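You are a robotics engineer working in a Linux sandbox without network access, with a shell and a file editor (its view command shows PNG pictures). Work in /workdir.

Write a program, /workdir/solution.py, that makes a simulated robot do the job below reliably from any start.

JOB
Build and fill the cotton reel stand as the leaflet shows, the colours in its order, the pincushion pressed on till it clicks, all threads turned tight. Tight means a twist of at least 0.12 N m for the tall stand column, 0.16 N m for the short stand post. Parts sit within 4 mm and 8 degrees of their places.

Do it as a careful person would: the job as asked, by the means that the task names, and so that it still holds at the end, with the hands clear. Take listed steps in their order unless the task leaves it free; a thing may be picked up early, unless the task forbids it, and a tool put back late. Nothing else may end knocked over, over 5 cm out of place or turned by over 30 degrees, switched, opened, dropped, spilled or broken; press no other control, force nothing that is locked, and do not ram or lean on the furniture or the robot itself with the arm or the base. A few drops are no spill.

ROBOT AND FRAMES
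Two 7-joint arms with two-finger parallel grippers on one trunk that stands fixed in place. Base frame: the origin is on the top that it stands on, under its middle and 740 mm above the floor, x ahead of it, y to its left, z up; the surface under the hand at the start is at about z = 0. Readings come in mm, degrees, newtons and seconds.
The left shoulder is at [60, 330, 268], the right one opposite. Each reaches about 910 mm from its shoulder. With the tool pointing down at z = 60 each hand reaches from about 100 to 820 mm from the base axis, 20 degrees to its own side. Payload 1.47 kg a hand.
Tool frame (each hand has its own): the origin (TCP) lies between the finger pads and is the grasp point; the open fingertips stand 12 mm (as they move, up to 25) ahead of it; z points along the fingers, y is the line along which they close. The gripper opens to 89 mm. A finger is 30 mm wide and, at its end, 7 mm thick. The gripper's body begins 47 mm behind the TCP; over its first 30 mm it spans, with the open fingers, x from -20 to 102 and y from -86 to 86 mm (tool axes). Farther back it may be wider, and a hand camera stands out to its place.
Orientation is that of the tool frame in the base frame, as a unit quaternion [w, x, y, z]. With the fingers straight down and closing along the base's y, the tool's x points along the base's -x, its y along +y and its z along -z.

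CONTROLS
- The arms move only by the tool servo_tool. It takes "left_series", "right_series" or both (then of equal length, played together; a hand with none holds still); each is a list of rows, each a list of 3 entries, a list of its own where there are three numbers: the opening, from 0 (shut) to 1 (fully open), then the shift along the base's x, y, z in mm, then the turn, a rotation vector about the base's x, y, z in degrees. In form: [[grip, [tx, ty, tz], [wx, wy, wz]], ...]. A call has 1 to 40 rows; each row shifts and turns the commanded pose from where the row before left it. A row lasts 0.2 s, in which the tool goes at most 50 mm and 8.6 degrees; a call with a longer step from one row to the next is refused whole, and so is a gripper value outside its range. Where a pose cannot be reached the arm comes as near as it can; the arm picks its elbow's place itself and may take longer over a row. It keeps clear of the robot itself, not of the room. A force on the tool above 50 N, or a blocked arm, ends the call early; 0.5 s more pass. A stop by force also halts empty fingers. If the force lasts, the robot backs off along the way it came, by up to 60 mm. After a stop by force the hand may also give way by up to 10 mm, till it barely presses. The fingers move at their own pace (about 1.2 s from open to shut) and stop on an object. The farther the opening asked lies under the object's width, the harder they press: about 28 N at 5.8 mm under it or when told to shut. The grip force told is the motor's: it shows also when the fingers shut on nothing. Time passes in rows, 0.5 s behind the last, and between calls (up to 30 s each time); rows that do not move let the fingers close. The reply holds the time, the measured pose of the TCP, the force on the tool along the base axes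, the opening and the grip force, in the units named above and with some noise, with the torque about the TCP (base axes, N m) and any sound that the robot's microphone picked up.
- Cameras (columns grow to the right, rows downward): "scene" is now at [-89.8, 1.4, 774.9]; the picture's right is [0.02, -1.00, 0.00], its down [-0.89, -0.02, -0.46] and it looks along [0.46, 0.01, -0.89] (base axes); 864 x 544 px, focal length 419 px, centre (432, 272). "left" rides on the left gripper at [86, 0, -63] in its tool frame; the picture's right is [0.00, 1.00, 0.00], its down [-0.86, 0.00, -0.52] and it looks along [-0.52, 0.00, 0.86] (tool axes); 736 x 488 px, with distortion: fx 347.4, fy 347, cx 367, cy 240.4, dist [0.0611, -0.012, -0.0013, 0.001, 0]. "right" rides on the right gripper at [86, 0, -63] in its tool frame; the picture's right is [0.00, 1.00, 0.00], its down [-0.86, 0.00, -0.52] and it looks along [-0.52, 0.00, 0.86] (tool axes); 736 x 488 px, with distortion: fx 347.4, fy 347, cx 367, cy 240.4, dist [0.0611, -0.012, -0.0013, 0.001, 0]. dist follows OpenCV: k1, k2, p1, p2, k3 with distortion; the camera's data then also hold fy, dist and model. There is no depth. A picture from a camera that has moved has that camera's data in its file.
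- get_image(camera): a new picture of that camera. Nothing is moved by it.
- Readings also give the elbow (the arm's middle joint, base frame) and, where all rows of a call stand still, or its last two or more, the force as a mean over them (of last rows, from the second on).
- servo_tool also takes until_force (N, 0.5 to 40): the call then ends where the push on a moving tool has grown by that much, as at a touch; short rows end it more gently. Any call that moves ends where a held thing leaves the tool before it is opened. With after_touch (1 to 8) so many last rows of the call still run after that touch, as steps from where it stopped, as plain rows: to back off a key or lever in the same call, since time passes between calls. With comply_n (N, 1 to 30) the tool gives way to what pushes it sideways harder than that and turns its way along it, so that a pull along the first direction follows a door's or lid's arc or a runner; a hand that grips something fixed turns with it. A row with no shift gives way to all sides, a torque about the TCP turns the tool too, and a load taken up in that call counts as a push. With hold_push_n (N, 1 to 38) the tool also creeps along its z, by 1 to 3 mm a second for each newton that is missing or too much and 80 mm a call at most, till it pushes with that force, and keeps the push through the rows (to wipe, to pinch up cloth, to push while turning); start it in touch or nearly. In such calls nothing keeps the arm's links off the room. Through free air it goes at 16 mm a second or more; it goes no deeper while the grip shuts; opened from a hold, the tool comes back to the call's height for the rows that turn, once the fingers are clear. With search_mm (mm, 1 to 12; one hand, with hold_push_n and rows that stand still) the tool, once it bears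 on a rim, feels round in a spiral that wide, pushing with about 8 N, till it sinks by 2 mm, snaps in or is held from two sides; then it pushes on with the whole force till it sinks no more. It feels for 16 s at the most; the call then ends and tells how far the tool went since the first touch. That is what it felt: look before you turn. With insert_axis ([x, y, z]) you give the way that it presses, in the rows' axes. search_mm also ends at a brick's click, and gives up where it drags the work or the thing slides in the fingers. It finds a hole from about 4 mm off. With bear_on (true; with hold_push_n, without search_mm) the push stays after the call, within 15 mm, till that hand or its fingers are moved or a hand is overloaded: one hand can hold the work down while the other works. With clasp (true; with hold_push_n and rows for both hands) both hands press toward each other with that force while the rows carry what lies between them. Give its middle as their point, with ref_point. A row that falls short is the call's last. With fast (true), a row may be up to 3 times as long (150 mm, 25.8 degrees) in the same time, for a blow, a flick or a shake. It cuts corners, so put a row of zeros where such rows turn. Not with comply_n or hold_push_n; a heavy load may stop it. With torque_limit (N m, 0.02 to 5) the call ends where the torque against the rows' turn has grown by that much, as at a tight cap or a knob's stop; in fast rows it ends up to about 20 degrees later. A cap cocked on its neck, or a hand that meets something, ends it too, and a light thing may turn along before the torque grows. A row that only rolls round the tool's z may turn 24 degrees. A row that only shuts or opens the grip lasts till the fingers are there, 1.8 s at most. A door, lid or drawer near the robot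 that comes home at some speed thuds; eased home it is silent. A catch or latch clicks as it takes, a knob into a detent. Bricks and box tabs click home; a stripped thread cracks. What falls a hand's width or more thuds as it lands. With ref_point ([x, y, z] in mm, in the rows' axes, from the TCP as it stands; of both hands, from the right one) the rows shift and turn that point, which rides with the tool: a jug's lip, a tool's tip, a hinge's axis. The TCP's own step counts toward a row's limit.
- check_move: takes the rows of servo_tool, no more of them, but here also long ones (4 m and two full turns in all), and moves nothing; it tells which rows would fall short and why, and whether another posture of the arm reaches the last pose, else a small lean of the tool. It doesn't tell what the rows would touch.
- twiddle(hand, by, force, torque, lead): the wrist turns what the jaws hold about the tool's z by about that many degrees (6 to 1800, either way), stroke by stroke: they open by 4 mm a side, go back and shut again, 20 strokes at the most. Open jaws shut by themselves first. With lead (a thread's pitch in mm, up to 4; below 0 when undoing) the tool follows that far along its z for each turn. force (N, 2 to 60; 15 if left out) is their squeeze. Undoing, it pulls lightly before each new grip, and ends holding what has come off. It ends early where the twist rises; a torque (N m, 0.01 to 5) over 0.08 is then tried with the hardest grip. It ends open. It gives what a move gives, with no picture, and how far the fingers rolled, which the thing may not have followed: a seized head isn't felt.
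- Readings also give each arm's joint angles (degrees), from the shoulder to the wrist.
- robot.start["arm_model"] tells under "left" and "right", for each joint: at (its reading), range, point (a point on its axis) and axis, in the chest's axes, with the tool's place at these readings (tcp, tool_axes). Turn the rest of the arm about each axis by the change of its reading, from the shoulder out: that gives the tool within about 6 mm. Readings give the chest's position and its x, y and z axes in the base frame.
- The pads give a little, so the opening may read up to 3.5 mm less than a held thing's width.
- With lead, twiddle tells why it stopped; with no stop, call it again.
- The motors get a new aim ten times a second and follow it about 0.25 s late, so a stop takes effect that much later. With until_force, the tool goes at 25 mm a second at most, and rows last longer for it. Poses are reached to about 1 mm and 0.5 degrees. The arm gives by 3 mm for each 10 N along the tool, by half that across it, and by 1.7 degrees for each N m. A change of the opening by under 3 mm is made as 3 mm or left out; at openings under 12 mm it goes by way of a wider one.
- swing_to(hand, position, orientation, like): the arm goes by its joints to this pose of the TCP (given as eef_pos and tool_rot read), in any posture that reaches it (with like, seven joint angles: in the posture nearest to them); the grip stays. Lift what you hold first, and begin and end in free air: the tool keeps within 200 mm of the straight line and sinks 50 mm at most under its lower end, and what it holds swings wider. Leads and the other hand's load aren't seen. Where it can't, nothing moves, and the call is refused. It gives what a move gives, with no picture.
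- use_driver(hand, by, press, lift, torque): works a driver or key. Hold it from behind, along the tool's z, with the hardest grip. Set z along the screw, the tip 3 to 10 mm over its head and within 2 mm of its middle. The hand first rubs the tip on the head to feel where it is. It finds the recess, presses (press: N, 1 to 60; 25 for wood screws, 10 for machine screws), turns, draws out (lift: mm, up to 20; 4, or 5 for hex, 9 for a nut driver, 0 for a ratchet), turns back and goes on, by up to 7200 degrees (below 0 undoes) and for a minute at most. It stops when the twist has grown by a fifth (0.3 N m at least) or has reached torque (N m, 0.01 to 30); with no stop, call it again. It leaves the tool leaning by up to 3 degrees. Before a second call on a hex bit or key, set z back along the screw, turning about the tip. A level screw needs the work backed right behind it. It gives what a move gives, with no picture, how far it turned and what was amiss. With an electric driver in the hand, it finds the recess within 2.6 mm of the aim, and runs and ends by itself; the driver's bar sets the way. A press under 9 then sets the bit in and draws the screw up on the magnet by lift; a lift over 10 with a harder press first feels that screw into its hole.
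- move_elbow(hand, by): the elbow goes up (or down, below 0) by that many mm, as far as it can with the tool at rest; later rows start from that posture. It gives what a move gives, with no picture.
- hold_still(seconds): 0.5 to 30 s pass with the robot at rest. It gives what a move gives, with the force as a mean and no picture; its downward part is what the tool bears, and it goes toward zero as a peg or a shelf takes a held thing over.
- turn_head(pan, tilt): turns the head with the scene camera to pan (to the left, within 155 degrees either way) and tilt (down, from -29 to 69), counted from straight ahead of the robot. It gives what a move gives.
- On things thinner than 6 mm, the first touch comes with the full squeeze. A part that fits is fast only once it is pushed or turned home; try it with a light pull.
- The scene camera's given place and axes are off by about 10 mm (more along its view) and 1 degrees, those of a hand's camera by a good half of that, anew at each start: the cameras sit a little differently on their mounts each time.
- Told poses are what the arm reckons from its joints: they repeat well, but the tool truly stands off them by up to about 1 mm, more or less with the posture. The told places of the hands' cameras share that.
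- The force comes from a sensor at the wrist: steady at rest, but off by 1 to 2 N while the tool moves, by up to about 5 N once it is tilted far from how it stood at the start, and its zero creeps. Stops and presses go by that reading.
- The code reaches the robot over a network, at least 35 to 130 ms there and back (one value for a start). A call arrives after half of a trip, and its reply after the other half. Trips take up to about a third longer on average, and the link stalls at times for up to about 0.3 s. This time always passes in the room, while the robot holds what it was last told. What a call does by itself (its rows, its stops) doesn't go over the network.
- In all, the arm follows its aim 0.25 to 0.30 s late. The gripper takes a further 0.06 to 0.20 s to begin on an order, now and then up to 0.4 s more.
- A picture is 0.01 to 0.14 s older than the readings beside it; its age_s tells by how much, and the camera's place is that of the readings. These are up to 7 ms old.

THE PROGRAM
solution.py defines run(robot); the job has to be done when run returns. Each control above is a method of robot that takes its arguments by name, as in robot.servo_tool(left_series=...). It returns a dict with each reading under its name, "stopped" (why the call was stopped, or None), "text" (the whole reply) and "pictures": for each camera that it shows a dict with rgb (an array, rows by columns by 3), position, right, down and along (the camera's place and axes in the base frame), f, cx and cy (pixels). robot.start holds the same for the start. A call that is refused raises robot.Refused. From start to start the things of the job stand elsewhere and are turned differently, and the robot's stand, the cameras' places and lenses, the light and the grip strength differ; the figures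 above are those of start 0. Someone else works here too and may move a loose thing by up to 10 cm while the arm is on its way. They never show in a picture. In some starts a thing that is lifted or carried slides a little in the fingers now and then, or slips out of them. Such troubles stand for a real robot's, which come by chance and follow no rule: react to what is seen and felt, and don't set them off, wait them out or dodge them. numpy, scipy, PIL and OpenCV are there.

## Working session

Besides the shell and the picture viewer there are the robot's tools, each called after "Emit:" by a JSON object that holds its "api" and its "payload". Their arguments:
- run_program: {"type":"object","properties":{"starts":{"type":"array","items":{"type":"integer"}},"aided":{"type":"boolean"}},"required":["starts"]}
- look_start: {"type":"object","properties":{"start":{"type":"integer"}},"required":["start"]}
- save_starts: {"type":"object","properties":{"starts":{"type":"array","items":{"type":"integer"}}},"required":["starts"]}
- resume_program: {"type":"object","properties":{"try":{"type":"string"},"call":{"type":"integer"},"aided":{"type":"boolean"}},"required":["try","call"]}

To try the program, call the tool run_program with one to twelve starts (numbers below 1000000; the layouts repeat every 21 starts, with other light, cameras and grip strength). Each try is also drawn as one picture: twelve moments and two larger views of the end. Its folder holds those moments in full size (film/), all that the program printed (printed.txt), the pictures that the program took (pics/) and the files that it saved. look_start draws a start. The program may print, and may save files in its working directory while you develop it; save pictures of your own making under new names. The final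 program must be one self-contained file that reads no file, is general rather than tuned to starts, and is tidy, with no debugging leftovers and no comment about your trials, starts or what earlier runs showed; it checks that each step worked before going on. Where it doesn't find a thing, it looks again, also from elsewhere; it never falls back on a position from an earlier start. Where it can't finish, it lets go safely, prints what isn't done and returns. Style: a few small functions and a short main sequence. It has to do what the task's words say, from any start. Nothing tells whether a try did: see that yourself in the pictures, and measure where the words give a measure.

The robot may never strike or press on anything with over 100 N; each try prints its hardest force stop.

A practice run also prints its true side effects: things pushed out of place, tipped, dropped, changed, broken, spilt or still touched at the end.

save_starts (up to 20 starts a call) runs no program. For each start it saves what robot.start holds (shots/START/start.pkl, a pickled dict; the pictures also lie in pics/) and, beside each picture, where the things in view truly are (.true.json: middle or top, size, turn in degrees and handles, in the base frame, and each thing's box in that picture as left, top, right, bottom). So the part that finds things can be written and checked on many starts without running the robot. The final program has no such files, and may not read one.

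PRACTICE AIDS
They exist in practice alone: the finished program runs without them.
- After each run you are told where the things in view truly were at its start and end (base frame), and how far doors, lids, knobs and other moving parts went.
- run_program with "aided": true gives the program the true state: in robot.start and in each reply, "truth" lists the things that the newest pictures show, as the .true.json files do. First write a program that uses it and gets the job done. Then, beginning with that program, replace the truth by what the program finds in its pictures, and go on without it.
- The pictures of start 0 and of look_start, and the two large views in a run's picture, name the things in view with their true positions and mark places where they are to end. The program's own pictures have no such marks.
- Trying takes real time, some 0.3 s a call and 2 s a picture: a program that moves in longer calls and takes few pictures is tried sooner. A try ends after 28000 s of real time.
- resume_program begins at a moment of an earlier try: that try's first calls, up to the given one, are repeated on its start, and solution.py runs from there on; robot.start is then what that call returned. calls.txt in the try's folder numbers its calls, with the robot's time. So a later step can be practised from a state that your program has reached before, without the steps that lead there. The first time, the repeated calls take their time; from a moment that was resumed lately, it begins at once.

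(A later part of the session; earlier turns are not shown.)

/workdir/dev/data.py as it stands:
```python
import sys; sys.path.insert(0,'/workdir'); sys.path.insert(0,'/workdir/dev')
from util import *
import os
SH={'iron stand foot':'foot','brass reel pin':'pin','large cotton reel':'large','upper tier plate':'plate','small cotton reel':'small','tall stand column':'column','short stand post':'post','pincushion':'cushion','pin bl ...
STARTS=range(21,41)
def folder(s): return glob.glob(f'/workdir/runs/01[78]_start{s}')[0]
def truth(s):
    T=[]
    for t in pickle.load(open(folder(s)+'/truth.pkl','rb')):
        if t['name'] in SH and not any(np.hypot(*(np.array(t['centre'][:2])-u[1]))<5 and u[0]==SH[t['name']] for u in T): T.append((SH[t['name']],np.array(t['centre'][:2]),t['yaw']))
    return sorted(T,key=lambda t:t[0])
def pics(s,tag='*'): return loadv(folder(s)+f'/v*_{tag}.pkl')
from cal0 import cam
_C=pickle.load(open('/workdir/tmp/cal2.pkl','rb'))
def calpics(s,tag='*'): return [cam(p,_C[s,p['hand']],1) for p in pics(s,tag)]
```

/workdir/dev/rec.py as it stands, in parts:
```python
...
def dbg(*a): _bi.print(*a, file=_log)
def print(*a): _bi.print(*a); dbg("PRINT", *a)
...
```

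```bash
mkdir -p /workdir/src; cd /workdir; cat > src/a_shapes.py <<'E'
"""Builds and fills the cotton reel stand. Lengths are in mm and angles in degrees, in the base frame."""
from dataclasses import dataclass, field, replace

import cv2
import numpy as np
from scipy.optimize import least_squares
from scipy.spatial.transform import Rotation

X, Y, Z = np.eye(3)
STILL = np.zeros(3)


def wrap(angle, period=360):
    return (angle + period / 2) % period - period / 2


def heading(angle):
    angle = np.radians(angle)
    return np.stack([np.cos(angle), np.sin(angle), 0 * angle], -1)


def bearing(v):
    return np.degrees(np.arctan2(v[1], v[0]))


def unit(v):
    return v / (np.linalg.norm(v, axis=-1, keepdims=True) + 1e-9)


def apart(p, q):
    """Distance as seen from above."""
    return np.linalg.norm((p - q)[..., :2], axis=-1)


def turn(vector):
    return Rotation.from_rotvec(vector, degrees=True).as_matrix()


def turn_between(start, end):
    return Rotation.from_matrix(end @ start.T).as_rotvec(degrees=True)


def rotation_of(quaternion):
    return Rotation.from_quat(np.roll(quaternion, -1)).as_matrix()


def circle(z, r, n):
    return r * heading(np.arange(n) * 360 / n) + z * Z


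# ---------------------------------------------------------------- what the things are like

# Darkest and lightest brightness, then red over green and yellow over blue: logarithms, relative to the table.
PAINTS = {
    "green": (-1.0, -0.1, -0.38, 0.25), "blue": (-1.0, -0.1, -0.30, -0.50),
    "yellow": (-0.7, 0.2, 0.17, 0.91), "red": (-1.0, -0.1, 0.73, 0.45),
    "white": (0.25, 0.9, 0.03, 0.05), "pink": (-0.6, 0.3, 0.41, 0.10),
    "crimson": (-1.0, -0.2, 0.75, 0.30), "walnut": (-1.1, -0.3, 0.30, 0.38),
    "iron": (-0.9, -0.25, -0.18, 0.01), "beech": (-0.25, 0.2, 0.21, 0.41), "brass": (-1.0, 0.5, 0.22, 0.85),
}
FOOT_TOP, HOLE_CIRCLE, PLATE_CIRCLE = 20, 64, 32.5
CORNERS = heading(45 + 90 * np.arange(4))
SLOTS = np.outer([-51, -17, 17, 51], X)


class Shape:
    """Turned bodies side by side. Each is (place, profile, rims), with profile and rims as (height, radius)."""

    def __init__(self, *bodies, spots):
        self.bodies = [(place, *np.array(profile, float).T) for place, profile, _ in bodies]
        self.height = max(z[-1] for _, z, _ in self.bodies)
        self.radius = max(np.linalg.norm(place) + r.max() for place, _, r in self.bodies)
        self.spots = np.vstack([circle(z, r, 12) for z, r in spots])
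        self.halo = np.vstack([circle(z, self.radius + 7, 12) for z, _ in spots])
        rims, skin = [], []
        for place, _, circles in bodies:
            for z, r in circles:
                ring = circle(0, r, int(np.clip(2.5 * r, 16, 80)))
                rims.append(np.stack([place + ring + z * Z, np.cross(Z, unit(ring))]))
        for place, zs, rs in self.bodies:
            for z in np.arange(zs[0] + 1, zs[-1], 2.5):
                low, r, high = np.interp([z - 0.5, z, z + 0.5], zs, rs)
                skin.append(np.stack([place + circle(z, r, 36), unit(circle(low - high, 1, 36))]))
        self.rim, self.tangent = np.hstack(rims)
        self.skin, self.normal = np.hstack(skin)


def rod(radius, low, high, place=STILL):
    return place, [(low, radius), (high - 1, radius), (high, radius - 0.8)], [(low, radius), (high - 0.7, radius)]


def reel(radius, height, bore):
    body = STILL, [(0, radius), (height, radius)], [(0, radius), (height, radius), (height, bore)]
    return Shape(body, spots=[(height, 0.66 * radius)])


FOOT = Shape((STILL, [(0, 87), (10, 87), (10.1, 84), (FOOT_TOP, 84)], [(0, 87), (10, 87), (FOOT_TOP, 84)]),
             *[(HOLE_CIRCLE * c, [(19, 1), (19.1, 1)], [(FOOT_TOP, 3.9), (FOOT_TOP, 6.6)]) for c in CORNERS],
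             spots=[(FOOT_TOP, 45), (FOOT_TOP, 76)])
COLUMN = Shape((STILL, [(0, 17.8), (7, 17.8), (25, 10.3), (35, 13), (45, 10.3), (52, 12.9), (85, 12.9)],
                [(0.5, 17.8), (84.5, 12.9)]), rod(4.1, 85, 122), spots=[(10, 9), (45, 7), (80, 9)])
PIN = Shape(rod(3.35, 0.7, 64), spots=[(30, 1.5), (45, 1.5), (60, 1.5)])
PLATE = Shape((STILL, [(0, 45), (8, 45), (8.1, 13.4), (26, 13.4)], [(0, 45), (8, 45), (26, 13.4), (26, 4.6)]),
              *[rod(2.6, 8, 42, PLATE_CIRCLE * c) for c in CORNERS], spots=[(8, 22), (8, 39)])
POST = Shape((STILL, [(0, 12.5), (10, 12.5), (20, 10.5), (26, 12.5), (52, 12.5)], [(0, 12.5), (52, 12.5)]),
             rod(3.8, 52, 61), spots=[(8, 8), (28, 8), (48, 8)])
CUSHION = Shape((STILL, [(0, 21), (12, 21), (13, 19.5), (19, 21.5), (25, 20.5), (31, 16), (35, 9), (37, 1)],
                 [(0, 21)]), spots=[(24, 14), (33, 6)])
BLOCK = Shape(*[rod(3.35, 22, 69, slot) for slot in SLOTS], spots=[(22, 10)])
BLOCK.spots = np.array([(x, y, 22) for x in range(-63, 64, 14) for y in (-14, 14)])
BLOCK.halo = np.array([(x, y, 11) for x in (-85, -30, 30, 85) for y in (-34, 34)] + [(-85, 0, 11), (85, 0, 11)])
LARGE_REEL, SMALL_REEL = reel(15.8, 42, 4.3), reel(11.5, 28, 3.6)


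@dataclass(eq=False)
class Thing:
    name: str
    shape: Shape
    paint: str
    grasp: float = 0    # height of the grasp point over its underside
    width: float = 0    # its width there
    p: np.ndarray = None    # middle of its underside
    R: np.ndarray = field(default_factory=lambda: np.eye(3))

    def at(self, p, R=None):
        return replace(self, p=p, R=self.R if R is None else R)

    def world(self, points):
        return self.p + points @ self.R.T

    def contains(self, points):
        local = (points - self.p) @ self.R
        return np.any([apart(local, place) < np.interp(local[..., 2], z, r, 0, 0) - 0.2
                       for place, z, r in self.shape.bodies], 0)


def hand_boxes(width):
    """The hand as boxes (x from, to; |y| from, to; z from, to) in the tool frame, the fingers first."""
    gap = width / 2
    tip = np.sqrt(55 ** 2 - (gap - 9) ** 2) - 30
    return [(-16, 16, gap, gap + 7, tip - 42, tip), (-9, 9, gap, gap + 13, tip - 42, tip - 9),
            (-14, 14, gap, gap + 18, tip - 72, tip - 42), (-7, 7, gap, gap + 32, tip - 72, tip - 50),
            (-7, 7, gap, 53 + 0.4 * width, -80, tip - 62), (-26, 26, 0, 50, -80, -47), (-38, 38, 0, 52, -130, -80),
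            (-58, -35, 0, 16, -124, -78), (38, 80, 0, 8, -120, -92), (72, 112, 0, 22, -102, -55)]
E
cat > src/b_vision.py <<'E'


# ---------------------------------------------------------------- seeing

def tints_of(logs):
    """Brightness and hue of each pixel relative to the grey table around it."""
    tints = cv2.transform(logs, np.float32([[1 / 3, 1 / 3, 1 / 3], [1, -1, 0], [0.5, 0.5, -1]]))
    small = cv2.resize(tints, None, fx=0.125, fy=0.125, interpolation=cv2.INTER_AREA)
    pale = (np.hypot(small[..., 1], small[..., 2]) < 0.3) & (small[..., 0] > np.percentile(small[..., 0], 50))
    grey = np.median(small[pale], 0) if pale.any() else np.float32([5, 0, 0])
    off = small - grey
    table = np.float32((np.hypot(off[..., 1], off[..., 2]) < 0.12) & (off[..., 0] > -0.5))[..., None]
    light = cv2.GaussianBlur(off * table, (0, 0), 5) / (cv2.GaussianBlur(table, (0, 0), 5)[..., None] + 0.02)
    return tints - grey - cv2.resize(light, tints.shape[1::-1])


def edges_of(logs):
    """Strength of the colour edges, as vectors at twice the angle of their normals."""
    dx, dy = (cv2.Sobel(logs, -1, *order, scale=1 / 8) for order in ((1, 0), (0, 1)))
    edges = np.dstack([(dx * dx - dy * dy).mean(2), 2 * (dx * dy).mean(2)])
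    strength = np.sqrt(np.linalg.norm(edges, axis=2, keepdims=True)) + 1e-6
    return edges / (strength * (strength + 0.06))


def likeness(tints, paint):
    dark, light, red, yellow = PAINTS[paint]
    hue = np.hypot(tints[..., 1] - red, tints[..., 2] - yellow) / (0.06 + 0.13 * np.hypot(red, yellow))
    shade = (tints[..., 0] - np.clip(tints[..., 0], dark, light)) / 0.1
    return np.exp(-(hue ** 2 + shade ** 2) / 2)


class View:
    """A picture of a hand's camera, with where it was taken from."""

    def __init__(self, arm, picture):
        self.arm, self.width = arm, arm.width
        self.p, self.R = arm.p, arm.R
        self.told_axes = np.array([picture["right"], picture["down"], picture["along"]]).T
        self.focal, self.centre = np.array([picture["f"], picture["fy"]]), np.array([picture["cx"], picture["cy"]])
        self.dist = picture["dist"]
        logs = np.log(cv2.GaussianBlur(np.float32(picture["rgb"]), (0, 0), 0.7) + 12)
        self.tints, self.edges = tints_of(logs), edges_of(logs)
        self.soft_edges = cv2.GaussianBlur(self.edges, (0, 0), 2.5)
        self.mount(arm.mount)
        self.mask_fingers()

    def mount(self, error):
        self.eye = self.p + self.R @ (np.array([86, 0, -63]) + error[:3])
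        self.axes = self.told_axes @ turn(error[3:])

    def mask_fingers(self):
        clear = np.ones(self.tints.shape[:2], np.uint8)
        for x0, x1, y0, y1, z0, z1 in hand_boxes(self.width)[:6]:
            for side in (-1, 1):
                corners = np.array([(x, side * y, z) for x in (x0, x1) for y in (y0, y1) for z in (z0, z1)])
                cv2.fillConvexPoly(clear, cv2.convexHull(np.int32(self.pixels(self.p + corners @ self.R.T))), 0)
        self.clear = np.float32(cv2.erode(clear, np.ones((7, 7)), borderValue=0))

    def pixels(self, points):
        local = (points - self.eye) @ self.axes
        depth = np.maximum(local[..., 2], 10)
        x, y = local[..., 0] / depth, local[..., 1] / depth
        k1, k2, p1, p2, _ = self.dist
        r2 = np.minimum(x * x + y * y, 3)
        scale = 1 + r2 * (k1 + k2 * r2) + 2 * (p1 * y + p2 * x)
        return np.stack([x * scale + p2 * r2, y * scale + p1 * r2], -1) * self.focal + self.centre

    def read(self, layer, points):
        """The layer's values where a table of points is seen; zero outside the picture."""
        return cv2.remap(layer, np.float32(self.pixels(points)), None, cv2.INTER_LINEAR)

    def shows(self, points, things=()):
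        """Which of the points are in the picture, and behind neither the fingers nor these things."""
        seen = self.read(self.clear, points[None])[0] > 0.99
        rays = points + np.geomspace(1.5, 150, 28)[:, None, None] * unit(self.eye - points)
        for thing in things:
            if apart(rays, thing.world(thing.shape.height / 2 * Z)).min() < thing.shape.radius + thing.shape.height:
                seen &= ~thing.contains(rays).any(0)
        return seen

    def outline(self, thing, others):
        """Points on the thing's visible edges, and the edges expected there."""
        shape = thing.shape
        ray = unit((self.eye - thing.p) @ thing.R - shape.skin)
        grazed = np.abs((ray * shape.normal).sum(1)) < 0.087 * apart(ray, STILL)
        points = thing.world(np.vstack([shape.rim, shape.skin[grazed]]))
        along = np.vstack([shape.tangent, np.cross(shape.normal, ray)[grazed]]) @ thing.R.T
        dx, dy = unit(self.pixels(points + along) - self.pixels(points)).T
        seen = self.shows(points, [thing, *others])
        return points[seen], np.stack([dy * dy - dx * dx, -2 * dx * dy], 1)[seen]


def fit(thing, views, shifts, turns=(), others=(), bias=0.02):
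    """Moves the thing by at most these shifts and turns, till its edges and its colour agree with the views.

    Returns it as moved, and the agreement of edges and of colour, each from 0 to 1."""
    pivot = thing.world(thing.grasp * Z)
    moves = np.array([[*s, *STILL] for s in shifts] + [[*STILL, *t] for t in turns])
    spots, halo = thing.world(thing.shape.spots), thing.world(thing.shape.halo)
    clues = [(view, *view.outline(thing, others), spots[view.shows(spots, others)]) for view in views]
    clues = [clue for clue in clues if len(clue[1]) > 15 and len(clue[3])]
    if not clues:
        return thing, 0, 0

    def moved(points, tries):
        move = tries @ moves
        return pivot + move[:, None, :3] + (points - pivot) @ turn(-move[:, 3:])

    def agreement(tries, soft=False):
        edge, colour = [], []
        for view, points, expected, inner in clues:
            edge.append((view.read(view.soft_edges if soft else view.edges, moved(points, tries)) * expected).sum(2))
            inside, around = (likeness(view.read(view.tints, moved(p, tries)), thing.paint) for p in (inner, halo))
            colour.append(inside - 0.7 * around.mean(1, keepdims=True))
        return np.hstack(edge).mean(1), np.hstack(colour).mean(1)

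    chance = np.random.default_rng(0)
    tries = chance.uniform(-1, 1, (100 * len(moves) ** 2, len(moves)))
    for step in range(9):
        edge, colour = agreement(tries, soft=step < 2)
        best = tries[np.argsort(bias * (tries ** 2).sum(1) - edge - 0.4 * 0.7 ** step * colour)[:12]]
        spread = np.cov(best.T, bias=True) + (0.06 * 0.6 ** step) ** 2 * np.eye(len(moves))
        tries = np.vstack([best, chance.multivariate_normal(best[:3].mean(0), spread, 30 * len(moves)).clip(-1, 1)])
    (edge,), (colour,) = agreement(best[:1])
    return thing.at(moved(thing.p[None], best[:1])[0, 0], turn((best[0] @ moves)[3:]) @ thing.R), edge, colour


def nearest_views(thing, views, count, others=()):
    spots = thing.world(thing.shape.spots)
    worth = [view.shows(spots, others).mean() ** 2 / np.linalg.norm(view.eye - thing.p) for view in views]
    return [views[k] for k in np.argsort(worth)[::-1][:count] if worth[k] > 0]


def candidates(thing, views, region, others, count):
    """The places in the region where the views agree best on the thing's colour, away from the others."""
    (x0, x1), (y0, y1) = region
    grid = np.mgrid[x0:x1:4, y0:y1:4, 0:1].transpose(1, 2, 3, 0)[:, :, 0].astype(float)
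    votes, weights = 0, 1e-6
    for view in views:
        for z in np.unique(thing.shape.spots[:, 2]):
            weight = view.read(view.clear, grid + z * Z) / ((grid - view.eye) ** 2).sum(2)
            votes = votes + weight * likeness(view.read(view.tints, grid + z * Z), thing.paint)
            weights = weights + weight
    votes = cv2.GaussianBlur(votes / weights, (0, 0), thing.shape.radius / 7)
    for other in others:
        votes[apart(grid, other.p) < min(other.shape.radius, 25 if other.shape is BLOCK else 99) + 6] = 0
    for _ in range(count):
        place = grid[np.unravel_index(votes.argmax(), votes.shape)]
        if votes.max() > 0.04:
            yield place
        votes[apart(grid, place) < thing.shape.radius + 14] = 0


def detect(thing, views, region, others, count=4):
    """The thing where it stands in the region, and how well it fits there."""
    yaws = {FOOT: range(0, 90, 15), PLATE: range(0, 90, 15), BLOCK: range(0, 180, 15)}.get(thing.shape, [0])
    turns = [10 * Z] if len(yaws) > 1 else []
    found = []
    for place in candidates(thing, views, region, others, count if len(yaws) == 1 else 2):
        near = nearest_views(thing.at(place), views, 3, others)
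        found += [fit(thing.at(place, turn(yaw * Z)), near, [14 * X, 14 * Y], turns, others) for yaw in yaws]
    if not found:
        return thing, 0, 0
    best = max(found, key=lambda f: f[1] + 0.5 * f[2])[0]
    return fit(best, nearest_views(best, views, 4, others), [4 * X, 4 * Y], turns, others)


def calibrate(arm, views, foot):
    """Works out how the arm's camera sits on its mount, from the brass rings of the foot as seen from all round."""
    patch = np.mgrid[-30:30.1:0.25, -30:30.1:0.25, 0:1].transpose(1, 2, 3, 0)[:, :, 0]
    ring = cv2.GaussianBlur(np.float32(np.abs(apart(patch[84:-84, 84:-84], STILL) - 5.3) < 1.3), (0, 0), 1.5)

    def rings(guess):
        for view in views:
            view.mount(guess[3:])
        return foot.at(foot.p + [*guess[:2], 0], turn(guess[2] * Z) @ foot.R).world(HOLE_CIRCLE * CORNERS + FOOT_TOP * Z)

    def misfit(guess):
        places = rings(guess)
        return np.concatenate([view.pixels(places[k]) - pixel for view, k, pixel in seen] + [guess[3:] / 60])

    guess = np.r_[STILL, arm.mount]
    for crop in (slice(None), slice(64, -64)):
        seen = []
        for k, place in enumerate(rings(guess)):
            for view in views:
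                yellow = view.read(view.tints, place + patch[crop, crop])[..., 2].clip(-0.1, 0.7)
                match = cv2.matchTemplate(yellow, ring, cv2.TM_CCOEFF_NORMED)
                peak = np.array(np.unravel_index(match.argmax(), match.shape))
                if match.max() > 0.6 and view.shows(place + circle(0, 9, 8)).all():
                    seen.append((view, k, view.pixels(place + [*(peak - len(match) // 2) / 4, 0])))
        if len(seen) < 8:
            return None
        result = least_squares(misfit, guess, loss="cauchy", f_scale=2 if crop.start is None else 0.4)
        guess = result.x
    arm.mount = guess[3:]
    arm.dbg = len(seen), np.median(np.abs(result.fun))
    return foot.at(foot.p + [*guess[:2], 0], turn(guess[2] * Z) @ foot.R)
E
cat > dev/tv.py <<'E'
import sys,time; sys.path.insert(0,'/workdir/dev')
import data
from util import grid
exec(open('/workdir/src/a_shapes.py').read()+open('/workdir/src/b_vision.py').read())
np.set_printoptions(suppress=True,linewidth=220,precision=2)
class FA:
    def __init__(s): s.mount=np.zeros(6)
def mk(arm,p):
    arm.p,arm.R,arm.width=p['p'],p['R'],p['w'];v=View(arm,p);v.rgb=p['rgb'];v.file=p['file'];return v
def kit():
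    T=[Thing('block',BLOCK,'beech'),Thing('plate',PLATE,'walnut',35,26.7),Thing('column',COLUMN,'walnut',80,25.5),Thing('cushion',CUSHION,'crimson',28,42)]
    T+=[Thing(c,LARGE_REEL,c,44,31.6) for c in ('green','blue','yellow','red')]+[Thing('post',POST,'walnut',52,24.9)]
    return T+[Thing(c,SMALL_REEL,c,34,22.9) for c in ('pink','pink','white','white')]
def show(view,things,others=(),scale=2):
    im=cv2.resize(view.rgb,None,fx=scale,fy=scale,interpolation=cv2.INTER_CUBIC)
    for t in things:
        pts,_=view.outline(t,[o for o in [*things,*others] if o is not t])
        for u in view.pixels(pts): cv2.circle(im,tuple(np.int32(((u+.5)*scale-.5)*16)),12,(0,255,255),-1,cv2.LINE_AA,4)
    return im
def scene(s,verbose=True):
    t0=time.time();A={'left':FA(),'right':FA()};P=data.pics(s);V=[mk(A[p['hand']],p) for p in P];T=data.truth(s);t1=time.time()
    foot,e,c=detect(Thing('foot',FOOT,'iron'),V[:6],((60,480),(-450,450)),[])
    F=[t for t in T if t[0]=='foot'][0]
    err=lambda f:np.r_[f.p[:2]-F[1],wrap(bearing(f.R[:,0])-F[2],90)].round(1)
    line=f'{s} foot {err(foot)} {e:.2f} {c:.2f}'
    for h in ('right','left'):
        f2=calibrate(A[h],[v for v in V[6:] if v.arm is A[h]],foot)
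        if f2 is None: print(line,'CAL FAIL');return
        foot=f2;line+=f' {err(foot)} {A[h].dbg[0]} {A[h].dbg[1]:.2f}'
    for v in V: v.mount(v.arm.mount);v.mask_fingers()
    if verbose: print(line,f'{t1-t0:.1f}s {time.time()-t1:.1f}s')
    return V,foot,T
if __name__=='__main__':
  for s in map(int,sys.argv[1:]):
    r=scene(s)
    if not r: continue
    V,foot,T=r;known=[foot];line='   ';t0=time.time()
    for t in kit():
        t,e,c=detect(t,V,((-40,570),(foot.p[1]-480,foot.p[1]+480)),known)
        if t.p is None: line+=f' {t.name} NONE';continue
        known.append(t);n={LARGE_REEL:'large',SMALL_REEL:'small'}.get(t.shape,t.name)
        D=[(np.hypot(*(t.p[:2]-u[1])),u) for u in T if u[0]==n]
        d,u=min(D,key=lambda d:d[0]) if D else (-1,None)
        y=f'/{wrap(bearing(t.R[:,0])-u[2],90):.0f}d' if u and n in('block','plate') else ''
        line+=f" {t.name[:3]} {'!!' if d>3 else ''}{d:.1f}{y}({e*100:.0f},{c*100:.0f})"
    print(line,f'{time.time()-t0:.0f}s')
E
python3 dev/tv.py 21 22 23
```

```text
21 foot [ 2.1  4.5 -0. ] 0.33 0.80 [-0.2  0.2  0.7] 26 0.15 [0.8 1.  0.2] 25 0.18 0.9s 2.4s
    blo 1.4/0d(40,82) pla 2.8/0d(44,68) col !!3.1(34,57) cus 2.9(52,66) gre 0.5(57,83) blu 1.7(45,68) yel 1.3(51,74) red 1.5(55,78) pos 2.0(48,67) pin 2.7(55,87) pin 2.2(52,79) whi !!228.8(12,47) whi !!220.6(13,59) 9s
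22 foot [-1.5 -3.5  0. ] 0.33 0.62 [-0.4 -1.3 -0. ] 24 0.23 [ 0.  -0.6 -0.4] 26 0.10 0.9s 2.3s
    blo 0.8/0d(48,77) pla 0.5/0d(52,58) col 0.6(48,61) cus 2.1(53,68) gre 0.3(44,73) blu 1.7(47,75) yel 1.3(53,76) red 1.0(58,79) pos 0.6(47,65) pin 0.5(46,73) pin 0.9(34,67) whi !!442.1(8,67) whi !!436.5(11,64) 9s
23 foot [ 1.2  2.9 -0.1] 0.48 0.49 [0.2 1.3 0.2] 17 0.11 [0.2 0.3 0.2] 25 0.17 0.8s 2.1s
    blo 0.5/0d(55,73) pla 0.4/-0d(54,40) col 0.6(50,59) cus 1.4(58,67) gre 0.3(62,81) blu 1.1(56,69) yel 1.4(60,87) red 0.9(63,86) pos 1.4(56,50) pin 1.1(58,81) pin 0.9(56,82) whi !!170.9(19,56) whi !!168.4(16,55) 9s
```

```bash
cd /workdir; cat > dev/t.py <<'E'
from tv import *
for s in (21,22):
    V,foot,T=scene(s);P=data.pics(s)
    for v,p in zip(V,P):
        f,e,c=fit(foot,[v],[5*X,5*Y],[3*Z])
        print(v.file[-13:],'told-tcp',((p['position']-p['p'])@p['R']-[86,0,-63]).round(1),turn_between(v.R@np.array([[0,1,0],[-.8557,0,-.5174],[-.5174,0,.8557]]).T,v.told_axes).round(2),p['age_s'],'foot',(f.p-foot.p)[:2].round(1),round(e,2))
    if s==21: grid([show(v,[foot],scale=1) for v in V[6:10]],2,'tmp/a.png')
E
python3 dev/t.py
```

```text
21 foot [ 2.1  4.5 -0. ] 0.33 0.80 [-0.2  0.2  0.7] 26 0.15 [0.8 1.  0.2] 25 0.18 1.1s 2.3s
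v0002_r_s.pkl told-tcp [0.1 1.3 0.4] [ 0.02 -0.13  0.06] 0.09 foot [-5. -5.] 0.38
v0004_l_s.pkl told-tcp [ 0.9  0.  -0.3] [ 0.07 -0.13  0.  ] 0.106 foot [0.4 1. ] 0.7
v0006_l_s.pkl told-tcp [ 0.7  0.6 -0.7] [ 0.12 -0.16  0.02] 0.103 foot [1.6 1.5] 0.65
v0008_l_s.pkl told-tcp [ 0.6  0.8 -0.6] [ 0.09 -0.11 -0.02] 0.1 foot [0.8 1.8] 0.53
v0011_r_s.pkl told-tcp [-0.9  1.   0.5] [-0.04 -0.06 -0.04] 0.079 foot [-4.7 -2.9] 0.68
v0013_r_s.pkl told-tcp [-1.4  0.2 -0. ] [ 0.16 -0.03  0.07] 0.096 foot [-0.8  0. ] 0.72
v0016_r_c.pkl told-tcp [0.9 1.  1.4] [0.   0.05 0.07] 0.09 foot [-1.1 -0.8] 0.71
v0018_r_c.pkl told-tcp [-1.   1.9  0.2] [ 0.03  0.06 -0.07] 0.103 foot [-1.   0.2] 0.67
v0020_r_c.pkl told-tcp [-1.3 -0.1 -0. ] [ 0.08 -0.09 -0.1 ] 0.104 foot [-1.  -0.9] 0.7
v0022_r_c.pkl told-tcp [-0.8 -0.3  0.7] [ 0.01 -0.08  0.04] 0.088 foot [-1.5 -1.4] 0.67
v0024_r_c.pkl told-tcp [-0.7 -1.2  0.1] [ 0.06 -0.   -0.01] 0.075 foot [-1.  -0.9] 0.67
v0026_r_c.pkl told-tcp [ 0.2 -1.3  0.6] [ 0.07 -0.02  0.09] 0.096 foot [-0.8 -0.9] 0.68
v0028_r_c.pkl told-tcp [ 0.7 -0.9  0.6] [ 0.05 -0.03 -0.01] 0.107 foot [-0.9 -2. ] 0.73
v0032_l_c.pkl told-tcp [-0.5 -0.1  0.2] [ 0.02 -0.1  -0.02] 0.076 foot [0.1 0.2] 0.72
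v0034_l_c.pkl told-tcp [ 0.4 -0.3 -0.7] [-0.   -0.06 -0.04] 0.08 foot [ 0.2 -0. ] 0.69
v0036_l_c.pkl told-tcp [ 0.8 -0.4 -0.2] [ 0.01 -0.12  0.07] 0.076 foot [ 0. -0.] 0.7
v0038_l_c.pkl told-tcp [ 0.5  0.  -0. ] [ 0.11 -0.06  0.03] 0.098 foot [-0.   0.6] 0.67
v0040_l_c.pkl told-tcp [ 1.1  0.3 -0.3] [ 0.04 -0.04  0.09] 0.095 foot [-0.1 -0.2] 0.66
v0042_l_c.pkl told-tcp [-0.1  0.6 -0.5] [ 0.17 -0.1   0.08] 0.105 foot [0.3 0.2] 0.65
v0044_l_c.pkl told-tcp [ 0.2  0.7 -0.2] [ 0.14 -0.05  0.05] 0.1 foot [-0.3 -0.1] 0.71
22 foot [-1.5 -3.5  0. ] 0.33 0.62 [-0.4 -1.3 -0. ] 24 0.23 [ 0.  -0.6 -0.4] 26 0.10 0.9s 2.4s
v0002_r_s.pkl told-tcp [ 0.7 -1.3  0.8] [-0.16  0.02  0.  ] 0.092 foot [-0.4 -5. ] 0.47
v0004_l_s.pkl told-tcp [-0.3 -0.4 -0.6] [-0.2  -0.   -0.01] 0.112 foot [0.7 0.3] 0.68
v0006_l_s.pkl told-tcp [ 0.3 -0.4 -0.6] [-0.2   0.04  0.09] 0.088 foot [-0.2  1.3] 0.61
v0008_l_s.pkl told-tcp [ 0.2 -0.5 -0.4] [-0.04 -0.03  0.02] 0.092 foot [0. 0.] 0
v0011_r_s.pkl told-tcp [ 1.1 -0.5  1. ] [-0.15 -0.07 -0.03] 0.111 foot [ 0.9 -4. ] 0.54
v0013_r_s.pkl told-tcp [0.7 1.  1.1] [-0.1   0.02 -0.08] 0.086 foot [ 0.3 -1.4] 0.6
v0016_r_c.pkl told-tcp [ 0.6 -1.2  0.8] [-0.16  0.   -0.02] 0.103 foot [-1.3 -0.3] 0.63
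v0018_r_c.pkl told-tcp [ 1.1 -0.6  0.5] [-0.07 -0.09  0.  ] 0.09 foot [-0.6  0.3] 0.58
v0020_r_c.pkl told-tcp [0.9 0.7 0.9] [-0.08  0.1  -0.09] 0.1 foot [-0.  -0.6] 0.61
v0022_r_c.pkl told-tcp [ 1.4 -0.5  1.1] [-0.31 -0.08  0.11] 0.113 foot [-0.9 -2.3] 0.57
v0024_r_c.pkl told-tcp [0.6 1.4 0.3] [ 0.04 -0.06  0.03] 0.091 foot [-0.5  0.3] 0.62
v0026_r_c.pkl told-tcp [-0.7  0.7  0.6] [-0.17 -0.04  0.03] 0.108 foot [-0.3 -0.8] 0.62
v0028_r_c.pkl told-tcp [-1.1  1.3  0.7] [-0.2   0.1  -0.01] 0.095 foot [-0.6 -1. ] 0.64
v0032_l_c.pkl told-tcp [ 0.5  0.9 -0.1] [-0.21 -0.01  0.01] 0.109 foot [-0.2 -0.3] 0.68
v0034_l_c.pkl told-tcp [-0.1  0.5 -0.3] [-0.19 -0.02 -0.11] 0.11 foot [0.1 0.1] 0.66
v0036_l_c.pkl told-tcp [ 0.  -0.  -0.2] [-0.22  0.05 -0.05] 0.107 foot [0.  0.3] 0.67
v0038_l_c.pkl told-tcp [-0.3 -0.3  0. ] [-0.06 -0.05 -0.03] 0.107 foot [-0.4  0.8] 0.64
v0040_l_c.pkl told-tcp [ 0.  -0.6 -0.4] [-0.23 -0.08 -0.02] 0.084 foot [-0.1 -0.2] 0.61
v0042_l_c.pkl told-tcp [ 0.5 -0.7 -0.5] [-0.14 -0.    0.03] 0.105 foot [ 0.1 -0. ] 0.63
v0044_l_c.pkl told-tcp [ 0.3 -0.5 -0.6] [-0.13 -0.02  0.01] 0.095 foot [ 0.1 -0.2] 0.66
```

```bash
cd /workdir; cat > dev/t.py <<'E'
from tv import *
patch = np.mgrid[-16:16.1:0.25, -16:16.1:0.25, 0:1].transpose(1, 2, 3, 0)[:, :, 0]
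ring = cv2.GaussianBlur(np.float32(np.abs(apart(patch[28:-28, 28:-28], STILL) - 5.3) < 1.3), (0, 0), 1.5)
for s in map(int,sys.argv[1:]):
    V,foot,T=scene(s,False)
    for arm in (V[0].arm,V[1].arm):
        W=[v for v in V if v.arm is arm];seen=[]
        for v in W:
            for k,pl in enumerate(foot.world(64*CORNERS+20*Z)):
                m=cv2.matchTemplate(v.read(v.tints,pl+patch)[...,2].clip(-.1,.7),ring,cv2.TM_CCOEFF_NORMED);pk=np.array(np.unravel_index(m.argmax(),m.shape))
                if m.max()>.6 and v.shows(pl+circle(0,9,8)).all(): seen.append((v,k,v.pixels(pl+[*(pk-len(m)//2)/4,0])))
        f0,c0,d0=W[0].focal.copy(),W[0].centre.copy(),np.array(W[0].dist)
        def fun(g):
            g=np.r_[g,np.zeros(14-len(g))]
            for v in W: v.mount(g[3:9]);v.focal=f0*(1+g[9]/100);v.centre=c0+g[10:12];v.dist=d0+[g[12]/100,g[13]/100,0,0,0]
            P=foot.at(foot.p+[*g[:2],0],turn(g[2]*Z)@foot.R).world(64*CORNERS+20*Z)
            return np.concatenate([v.pixels(P[k])-u for v,k,u in seen])
        print(s,len(seen),'mount',arm.mount)
        for n in (9,13):
            r=least_squares(fun,np.r_[0,0,0,arm.mount,np.zeros(n-9)],loss='soft_l1',f_scale=.4)
            print('   ',r.x,'rms %.2f'%np.sqrt(np.mean(r.fun**2)))
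            if len(sys.argv)<3:
                e=r.fun.reshape(-1,2)
                print('      ',[e[[x[0] is v for x in seen]].mean(0).round(1).tolist() for v in W if any(x[0] is v for x in seen)])
E
python3 dev/t.py 22; python3 dev/t.py 21 25 29
```

```text
22 25 mount [ 3.78 -3.75  5.79 -0.47  0.71  0.41]
    [-0.5  -0.59  0.23  3.65 -3.01  5.44 -0.4   0.55  0.46] rms 0.94
       [[-0.2, 0.0], [-0.3, -0.3], [1.2, 0.2], [0.1, -0.0], [-0.9, -2.2], [-0.7, 1.7], [0.1, -0.1], [0.6, 0.3]]
    [-0.51 -0.61  0.23  3.29 -3.08  6.53 -0.23  0.49  0.46 -0.41 -0.48 -1.41  0.39] rms 0.94
       [[-0.2, -0.0], [-0.3, -0.2], [1.2, 0.2], [0.1, -0.0], [-0.9, -2.2], [-0.7, 1.7], [0.1, -0.1], [0.5, 0.4]]
22 31 mount [ 0.67 -0.02 -6.56 -0.36 -0.12 -0.24]
    [-0.03 -0.01  0.23  1.12 -0.38 -6.24 -0.47 -0.01 -0.4 ] rms 0.35
       [[0.4, 0.1], [-0.0, -0.0], [0.2, 0.4], [0.3, 0.1], [-0.2, -0.2], [0.2, -0.9], [-0.3, 0.1], [0.1, 0.3], [-0.2, -0.1]]
    [-0.03 -0.01  0.24  1.25 -0.48 -6.53 -0.5  -0.05 -0.4   0.09 -0.37  0.26 -0.03] rms 0.35
       [[0.4, 0.0], [0.0, -0.0], [0.2, 0.4], [0.3, 0.1], [-0.2, -0.2], [0.2, -0.9], [-0.3, 0.1], [0.1, 0.3], [-0.2, -0.1]]
21 29 mount [-4.68  0.13  3.19 -0.22  0.36 -1.04]
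    [-1.09 -0.83 -0.03 -4.43 -0.48  3.37 -0.27  0.39 -0.36] rms 0.56
    [-1.1  -0.85  0.07 -4.59 -0.65  3.64 -0.53  0.64 -0.42  0.09  1.3   1.59 -2.16] rms 0.56
21 29 mount [-6.39  0.8   8.49 -0.06  0.25 -0.5 ]
    [ 0.05  0.17  0.02 -6.66  0.09  8.17 -0.01  0.38 -0.4 ] rms 0.41
    [ 0.07  0.14 -0.09 -6.97  0.5   9.06 -0.16  0.3  -0.34 -0.34  0.15  0.77 -0.41] rms 0.40
25 27 mount [ 8.2   0.47 -5.45 -0.38  0.31 -0.05]
    [ 0.16  0.86 -0.01  7.98  1.09 -5.5  -0.32  0.2  -0.08] rms 0.56
    [ 0.15  0.85 -0.03  7.82  1.08 -5.09 -0.31  0.14 -0.07 -0.09 -0.41 -0.16 -0.55] rms 0.56
25 23 mount [ 6.26  2.1  -7.51  0.1  -0.17 -0.  ]
    [-0.01 -0.   -0.1   6.34  2.   -7.62  0.09 -0.16  0.13] rms 0.22
    [-0.02 -0.   -0.13  6.27  2.15 -7.51  0.23 -0.18  0.15  0.12  0.17 -0.84 -0.49] rms 0.21
29 22 mount [-3.03 -2.27 -5.5  -0.22 -0.52 -0.11]
    [-0.97 -0.74 -0.87 -3.18 -2.43 -5.33 -0.2  -0.49 -0.14] rms 0.28
    [-0.96 -0.74 -0.86 -2.85 -2.49 -7.01 -0.42 -0.22 -0.13  0.6   1.59  2.19 -0.53] rms 0.26
29 31 mount [ 4.6  -0.53  1.51 -0.03 -0.31 -0.9 ]
    [ 0.03 -0.1  -0.49  4.63 -0.98  1.47 -0.02 -0.28 -0.35] rms 0.46
    [ 0.01 -0.09 -0.46  4.59 -1.25  1.75  0.06 -0.26 -0.36 -0.14 -0.28 -0.69  0.29] rms 0.46
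```

```bash
cd /workdir; cat > dev/t.py <<'E'
from tv import *
import pickle
patch = np.mgrid[-16:16.1:0.25, -16:16.1:0.25, 0:1].transpose(1, 2, 3, 0)[:, :, 0]
ring = cv2.GaussianBlur(np.float32(np.abs(apart(patch[28:-28, 28:-28], STILL) - 5.3) < 1.3), (0, 0), 1.5)
M=np.array([[0,1,0],[-.8557,0,-.5174],[-.5174,0,.8557]]).T
res=[]
for s in range(21,33):
    V,foot,T=scene(s,False);P=data.pics(s);F=[t for t in T if t[0]=='foot'][0]
    for v,p in zip(V,P): v.pic=p
    for arm in (V[0].arm,V[1].arm):
        W=[v for v in V if v.arm is arm];seen=[]
        for v in W:
            for k,pl in enumerate(foot.world(64*CORNERS+20*Z)):
                m=cv2.matchTemplate(v.read(v.tints,pl+patch)[...,2].clip(-.1,.7),ring,cv2.TM_CCOEFF_NORMED);pk=np.array(np.unravel_index(m.argmax(),m.shape))
                if m.max()>.6 and v.shows(pl+circle(0,9,8)).all(): seen.append((v,k,v.pixels(pl+[*(pk-len(m)//2)/4,0])))
        row=[]
        for mode in range(4):
            def fun(g):
                for v in W:
                    v.eye=(v.pic['position'] if mode&1 else v.p+v.R@[86,0,-63])+v.R@g[3:6]
                    v.axes=(v.told_axes if mode&2 else v.R@M)@turn(g[6:9])
                Q=foot.at(foot.p+[*g[:2],0],turn(g[2]*Z)@foot.R).world(64*CORNERS+20*Z)
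                return np.concatenate([v.pixels(Q[k])-u for v,k,u in seen])
            r=least_squares(fun,np.r_[0,0,0,arm.mount],loss='soft_l1',f_scale=.4)
            row+=[np.median(np.abs(r.fun)),np.sqrt(np.mean(r.fun**2)),np.linalg.norm(foot.p[:2]+r.x[:2]-F[1])]
        res.append(row)
print('rows: tcp/R, picpos/R, tcp/picaxes, pic/pic; cols median px, rms px, foot err');print(np.mean(res,0).reshape(4,3))
E
python3 dev/t.py
```

```text
rows: tcp/R, picpos/R, tcp/picaxes, pic/pic; cols median px, rms px, foot err
[[0.18 0.33 0.68]
 [0.21 0.39 1.05]
 [0.18 0.34 0.74]
 [0.18 0.33 1.1 ]]
```

```bash
cd /workdir; python3 - <<'E'
import re
s=open('src/b_vision.py').read()
s=s.replace('''        self.told_axes = np.array([picture["right"], picture["down"], picture["along"]]).T
''','')
s=s.replace('''        self.eye = self.p + self.R @ (np.array([86, 0, -63]) + error[:3])
        self.axes = self.told_axes @ turn(error[3:])''','''        self.eye = self.p + self.R @ (self.arm.eye + error[:3])
        self.axes = self.R @ self.arm.axes @ turn(error[3:])''')
s=s.replace('''    votes = cv2.GaussianBlur(votes / weights, (0, 0), thing.shape.radius / 7)
''','''    near, wide = (cv2.GaussianBlur(votes / weights, (0, 0), thing.shape.radius / k) for k in (8, 3))
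    votes = near - 1.5 * wide if thing.shape.radius < 25 else near
''')
s=s.replace('''        votes[apart(grid, other.p) < min(other.shape.radius, 25 if other.shape is BLOCK else 99) + 6] = 0''','''        votes[apart(grid, other.p) < (25 if other.shape is BLOCK else other.shape.radius) + 6] = 0''')
s=s.replace("if votes.max() > 0.04:","if votes.max() > 0.01:")
open('src/b_vision.py','w').write(s)
s=open('src/a_shapes.py').read()
s=s.replace('''LARGE_REEL, SMALL_REEL =''','''ARM_BASE = Shape((STILL, [(0, 63), (10, 63), (11, 46), (330, 46)], [(0, 63)]), spots=[(10, 55)])
LARGE_REEL, SMALL_REEL =''')
open('src/a_shapes.py','w').write(s)
s=open('dev/tv.py').read()
s=s.replace("s.mount=np.zeros(6)","s.mount=np.zeros(6);s.eye=np.array([86,0,-63.]);s.axes=np.array([[0,1,0],[-.8557,0,-.5174],[-.5174,0,.8557]]).T")
s=s.replace("for v in V[6:] if","for v in V if").replace("known=[foot]","known=[foot]+[Thing('base',ARM_BASE,'white',p=np.array([60,y,0.])) for y in (-330,330)]")
open('dev/tv.py','w').write(s)
E
(python3 dev/tv.py $(seq 21 30) > tmp/o1.txt &  python3 dev/tv.py $(seq 31 40) > tmp/o2.txt; wait); cat tmp/o1.txt tmp/o2.txt
```

```text
21 foot [1.3 4.6 0.2] 0.35 0.80 [-0.5 -0.2  0.1] 29 0.21 [0.6 0.9 0.1] 29 0.19 1.0s 2.5s
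    blo 0.3/0d(57,82) pla 1.1/-0d(51,68) col 1.4(46,62) cus 0.2(58,63) gre 0.3(59,87) blu 0.8(57,79) yel 1.2(55,76) red 2.0(62,82) pos 0.7(46,67) pin 1.3(54,85) pin 0.9(54,82) whi 1.5(50,87) whi 0.9(46,86) 10s
22 foot [-0.5 -2.9 -0.2] 0.34 0.63 [-0.6 -0.4 -0.6] 25 0.14 [-0.2  0.3 -0. ] 31 0.13 0.9s 2.4s
    blo 0.3/-0d(46,76) pla 1.5/0d(43,59) col 1.6(39,60) cus 1.9(54,67) gre 0.9(50,76) blu 1.8(49,76) yel 0.7(55,76) red 1.9(53,81) pos 0.5(41,63) pin 1.7(46,83) pin 0.3(49,79) whi 0.8(42,84) whi 0.9(38,60) 10s
23 foot [0.7 2.1 0.1] 0.50 0.49 [-0.9  1.1  0.6] 17 0.10 [0.2 0.2 0.2] 25 0.13 0.8s 2.2s
    blo 0.5/0d(55,72) pla 0.5/-0d(51,38) col 0.8(52,60) cus 1.8(57,66) gre 1.3(60,81) blu 1.8(54,70) yel 0.8(60,87) red 1.5(63,87) pos 1.7(45,51) pin 0.7(57,81) pin 1.5(52,84) whi 0.6(51,91) whi 2.4(49,82) 9s
24 foot [-7.8  0.4 -0.5] 0.28 0.63 [-0.2 -0.5  0. ] 28 0.16 [-0.1 -0.3 -0. ] 31 0.13 0.8s 2.4s
    blo 0.4/0d(53,82) pla 0.9/0d(53,55) col 0.5(52,61) cus 1.1(57,69) gre 1.2(56,82) blu 1.1(54,81) yel 0.6(64,86) red 0.8(59,89) pos 0.8(53,66) pin 0.5(57,87) pin 0.6(54,85) whi 0.4(51,92) whi 0.7(51,87) 9s
25 foot [-1.9  1.8 -0.2] 0.33 0.74 [ 0.2  0.5 -0.1] 27 0.11 [ 0.3 -0.2 -0.3] 23 0.13 0.7s 2.3s
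    blo 0.9/-0d(55,77) pla 0.1/1d(50,57) col 0.5(50,63) cus 1.2(57,69) gre 0.8(57,74) blu 2.1(57,83) yel 1.4(57,83) red 1.3(58,87) pos 0.4(47,58) pin 2.0(55,80) pin 0.6(56,80) whi 1.9(52,92) whi 1.2(57,91) 10s
26 foot [-0.6 -2.5 -4.5] 0.25 0.64 [ 0.5 -0.3  0. ] 25 0.15 [ 0.5 -0.2  0. ] 30 0.15 0.7s 2.4s
    blo 0.3/-0d(49,93) pla 0.1/0d(53,53) col 1.1(48,58) cus 1.3(55,68) gre 0.8(58,71) blu 0.7(55,79) yel 1.0(62,80) red 0.5(63,89) pos 0.8(51,65) pin 0.9(56,83) pin 1.3(55,86) whi 0.9(54,91) whi 0.7(55,81) 9s
27 foot [ 4.  -0.5  0.5] 0.36 0.62 [-0.3  0.4  0.8] 25 0.15 [-0.1  0.4  0.4] 28 0.15 0.8s 2.5s
    blo 1.4/0d(47,86) pla 1.0/0d(55,53) col 1.3(51,58) cus 1.4(56,71) gre 1.8(54,82) blu 1.9(52,69) yel 0.6(57,64) red 1.4(56,84) pos 2.0(51,64) pin 0.9(54,85) pin 0.9(54,85) whi 0.7(57,72) whi 1.6(50,49) 10s
28 foot [ 3.  -2.1 -0.3] 0.32 0.73 [-1.2 -1.2  0.3] 27 0.05 [-0.1 -0.7  0.1] 24 0.06 0.8s 2.3s
    blo -1.0(49,78) pla 1.2/0d(52,67) col 0.5(60,67) cus -1.0(54,74) gre 1.7(50,79) blu 1.4(59,83) yel 1.6(56,85) red 1.4(57,81) pos 1.3(46,60) pin 0.5(57,81) pin 0.4(56,76) whi 1.3(52,79) whi 0.6(50,77) 10s
29 foot [-4.8  2.4 -0. ] 0.27 0.65 [-0.7 -0.5  0.2] 22 0.12 [ 0.2 -0.   0.2] 31 0.18 0.7s 2.4s
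    blo -1.0(57,80) pla 1.2/-0d(49,81) col 0.9(45,57) cus 2.3(57,74) gre 1.4(54,77) blu 1.6(55,71) yel 0.4(59,81) red 0.6(60,85) pos 2.4(44,64) pin 1.3(52,84) pin 1.4(54,82) whi 1.1(50,91) whi 1.0(48,85) 9s
30 foot [-6.6  0.7  1.2] 0.35 0.72 [ 0.4 -0.4  0.3] 27 0.13 [ 0.3 -0.8  0.3] 27 0.12 0.7s 2.0s
    blo -1.0(57,79) pla 0.6/-0d(48,43) col 0.3(57,59) cus 1.7(56,57) gre 1.4(57,85) blu 0.6(54,67) yel 1.0(59,77) red 1.4(60,76) pos 1.0(53,65) pin 0.3(55,74) pin 0.7(51,79) whi 0.9(58,92) whi !!145.4(13,45) 9s
31 foot [-3.2 -7.9  0.5] 0.34 0.70 [ 0.2 -0.1 -0.1] 25 0.12 [ 0.5 -0.1 -0.2] 27 0.13 1.1s 2.4s
    blo 0.3/0d(56,86) pla 0.8/-0d(51,77) col 0.8(49,63) cus 0.9(56,70) gre 0.6(55,73) blu 0.4(58,78) yel 0.2(57,84) red 1.0(62,84) pos 1.0(53,66) pin 0.8(58,83) pin 0.8(57,77) whi 1.2(56,64) whi 0.6(52,74) 10s
32 foot [ 4.  -0.4  0.8] 0.31 0.66 [1.4 0.3 0.4] 21 0.20 [ 0.4 -1.   0.4] 25 0.09 1.0s 2.4s
    blo 0.8/-0d(50,86) pla 1.0/-0d(44,69) col 2.4(54,62) cus 1.8(46,69) gre 1.2(60,68) blu 0.8(49,74) yel 0.9(58,73) red 1.9(61,81) pos 0.4(47,61) pin 0.3(56,84) pin 0.1(53,78) whi 1.4(46,77) whi 1.3(47,68) 10s
33 foot [ 1.2 -4.8  0.9] 0.35 0.74 [-0.8 -0.1  0.2] 27 0.16 [-0.5  0.4 -0.2] 29 0.09 0.8s 2.4s
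    blo -1.0(42,81) pla 0.8/0d(51,59) col 0.7(51,10) cus -1.0(53,61) gre 0.5(49,71) blu 1.0(55,66) yel 0.8(59,70) red 1.5(49,83) pos 0.5(43,45) pin 1.7(45,73) pin 0.4(41,58) whi 0.2(42,70) whi 0.7(51,47) 9s
34 foot [-2.9  1.5  1.1] 0.26 0.71 [-0.2  0.   0. ] 27 0.19 [-0.3 -0.1  0.3] 27 0.18 0.8s 2.5s
    blo 1.5/0d(57,80) pla 1.0/-0d(54,57) col 1.4(58,61) cus 1.4(54,71) gre 1.1(53,76) blu 1.2(52,64) yel 1.0(53,85) red 1.1(55,81) pos 2.9(50,64) pin 1.3(47,71) pin 1.8(36,53) whi 0.4(52,85) whi 1.9(47,86) 9s
35 foot [ 5.9  2.3 -0.4] 0.27 0.76 [ 0.2  0.3 -0.5] 22 0.10 [ 0.   0.5 -0.5] 28 0.19 0.8s 2.3s
    blo -1.0(55,78) pla 0.5/-0d(51,58) col 0.4(59,64) cus 1.4(59,67) gre 0.7(57,80) blu 1.1(51,78) yel 0.1(60,81) red 0.7(57,84) pos 0.4(53,69) pin 0.3(56,83) pin 0.4(53,84) whi 0.6(49,93) whi 0.9(47,92) 9s
36 foot [-0.8 -5.2 -0.4] 0.32 0.74 [-0.6 -0.3 -0.2] 24 0.16 [-0.2  0.4 -0.4] 28 0.13 0.8s 2.4s
    blo -1.0(54,83) pla 1.4/-0d(54,59) col 1.1(49,56) cus 1.7(54,72) gre 1.3(53,76) blu 1.4(63,71) yel 1.1(58,79) red 0.5(58,83) pos 0.5(50,42) pin 1.2(57,81) pin 0.4(58,80) whi 1.4(55,93) whi 0.2(47,79) 10s
37 foot [ 3.6 -0.1 -0.5] 0.36 0.69 [-0.4 -0.5 -0. ] 30 0.16 [-0.3  0.3  0.3] 27 0.16 0.8s 2.4s
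    blo 1.7/1d(49,77) pla 0.5/-0d(48,50) col 0.7(47,49) cus 1.0(52,64) gre 1.5(56,81) blu 0.9(49,75) yel 1.5(56,51) red 2.0(52,75) pos 1.0(50,65) pin 0.1(48,85) pin 1.0(48,75) whi 0.1(62,86) whi 0.9(53,83) 10s
38 foot [1.8 3.9 0.6] 0.35 0.63 [-0.5 -0.8 -0.1] 28 0.16 [ 0.5  0.4 -0. ] 26 0.11 0.8s 2.2s
    blo 1.1/-0d(53,77) pla 0.7/-0d(49,55) col 1.2(47,50) cus 2.4(50,72) gre 1.6(58,81) blu 1.7(53,73) yel 1.0(55,82) red 0.4(57,64) pos 1.1(47,63) pin 1.7(52,82) pin 1.0(44,75) whi 1.2(51,77) whi 0.4(49,83) 9s
39 foot [0.5 7.6 0.2] 0.40 0.68 [-0.3 -0.  -0.1] 25 0.13 [ 0.2  0.1 -0.4] 23 0.09 0.8s 2.4s
    blo 2.3/-1d(56,82) pla 1.8/-1d(48,66) col 1.1(41,56) cus 2.0(56,69) gre 1.1(48,81) blu 0.8(57,81) yel 1.1(62,82) red 1.0(58,77) pos 1.1(53,63) pin 0.6(58,85) pin 1.1(51,65) whi 1.0(49,77) whi 0.7(51,61) 9s
40 foot [-3.2  0.1 -0.7] 0.40 0.66 [-0.2 -0.3  0.1] 27 0.11 [-0.7 -0.1  0. ] 26 0.12 0.7s 2.0s
    blo -1.0(48,77) pla 0.8/0d(49,52) col 0.2(55,46) cus -1.0(57,74) gre 1.1(61,73) blu 1.1(55,56) yel 1.0(60,90) red 1.4(64,85) pos 0.9(44,22) pin 0.7(56,64) pin 1.5(49,85) whi !!121.1(11,63) whi 1.0(54,77) 9s
```

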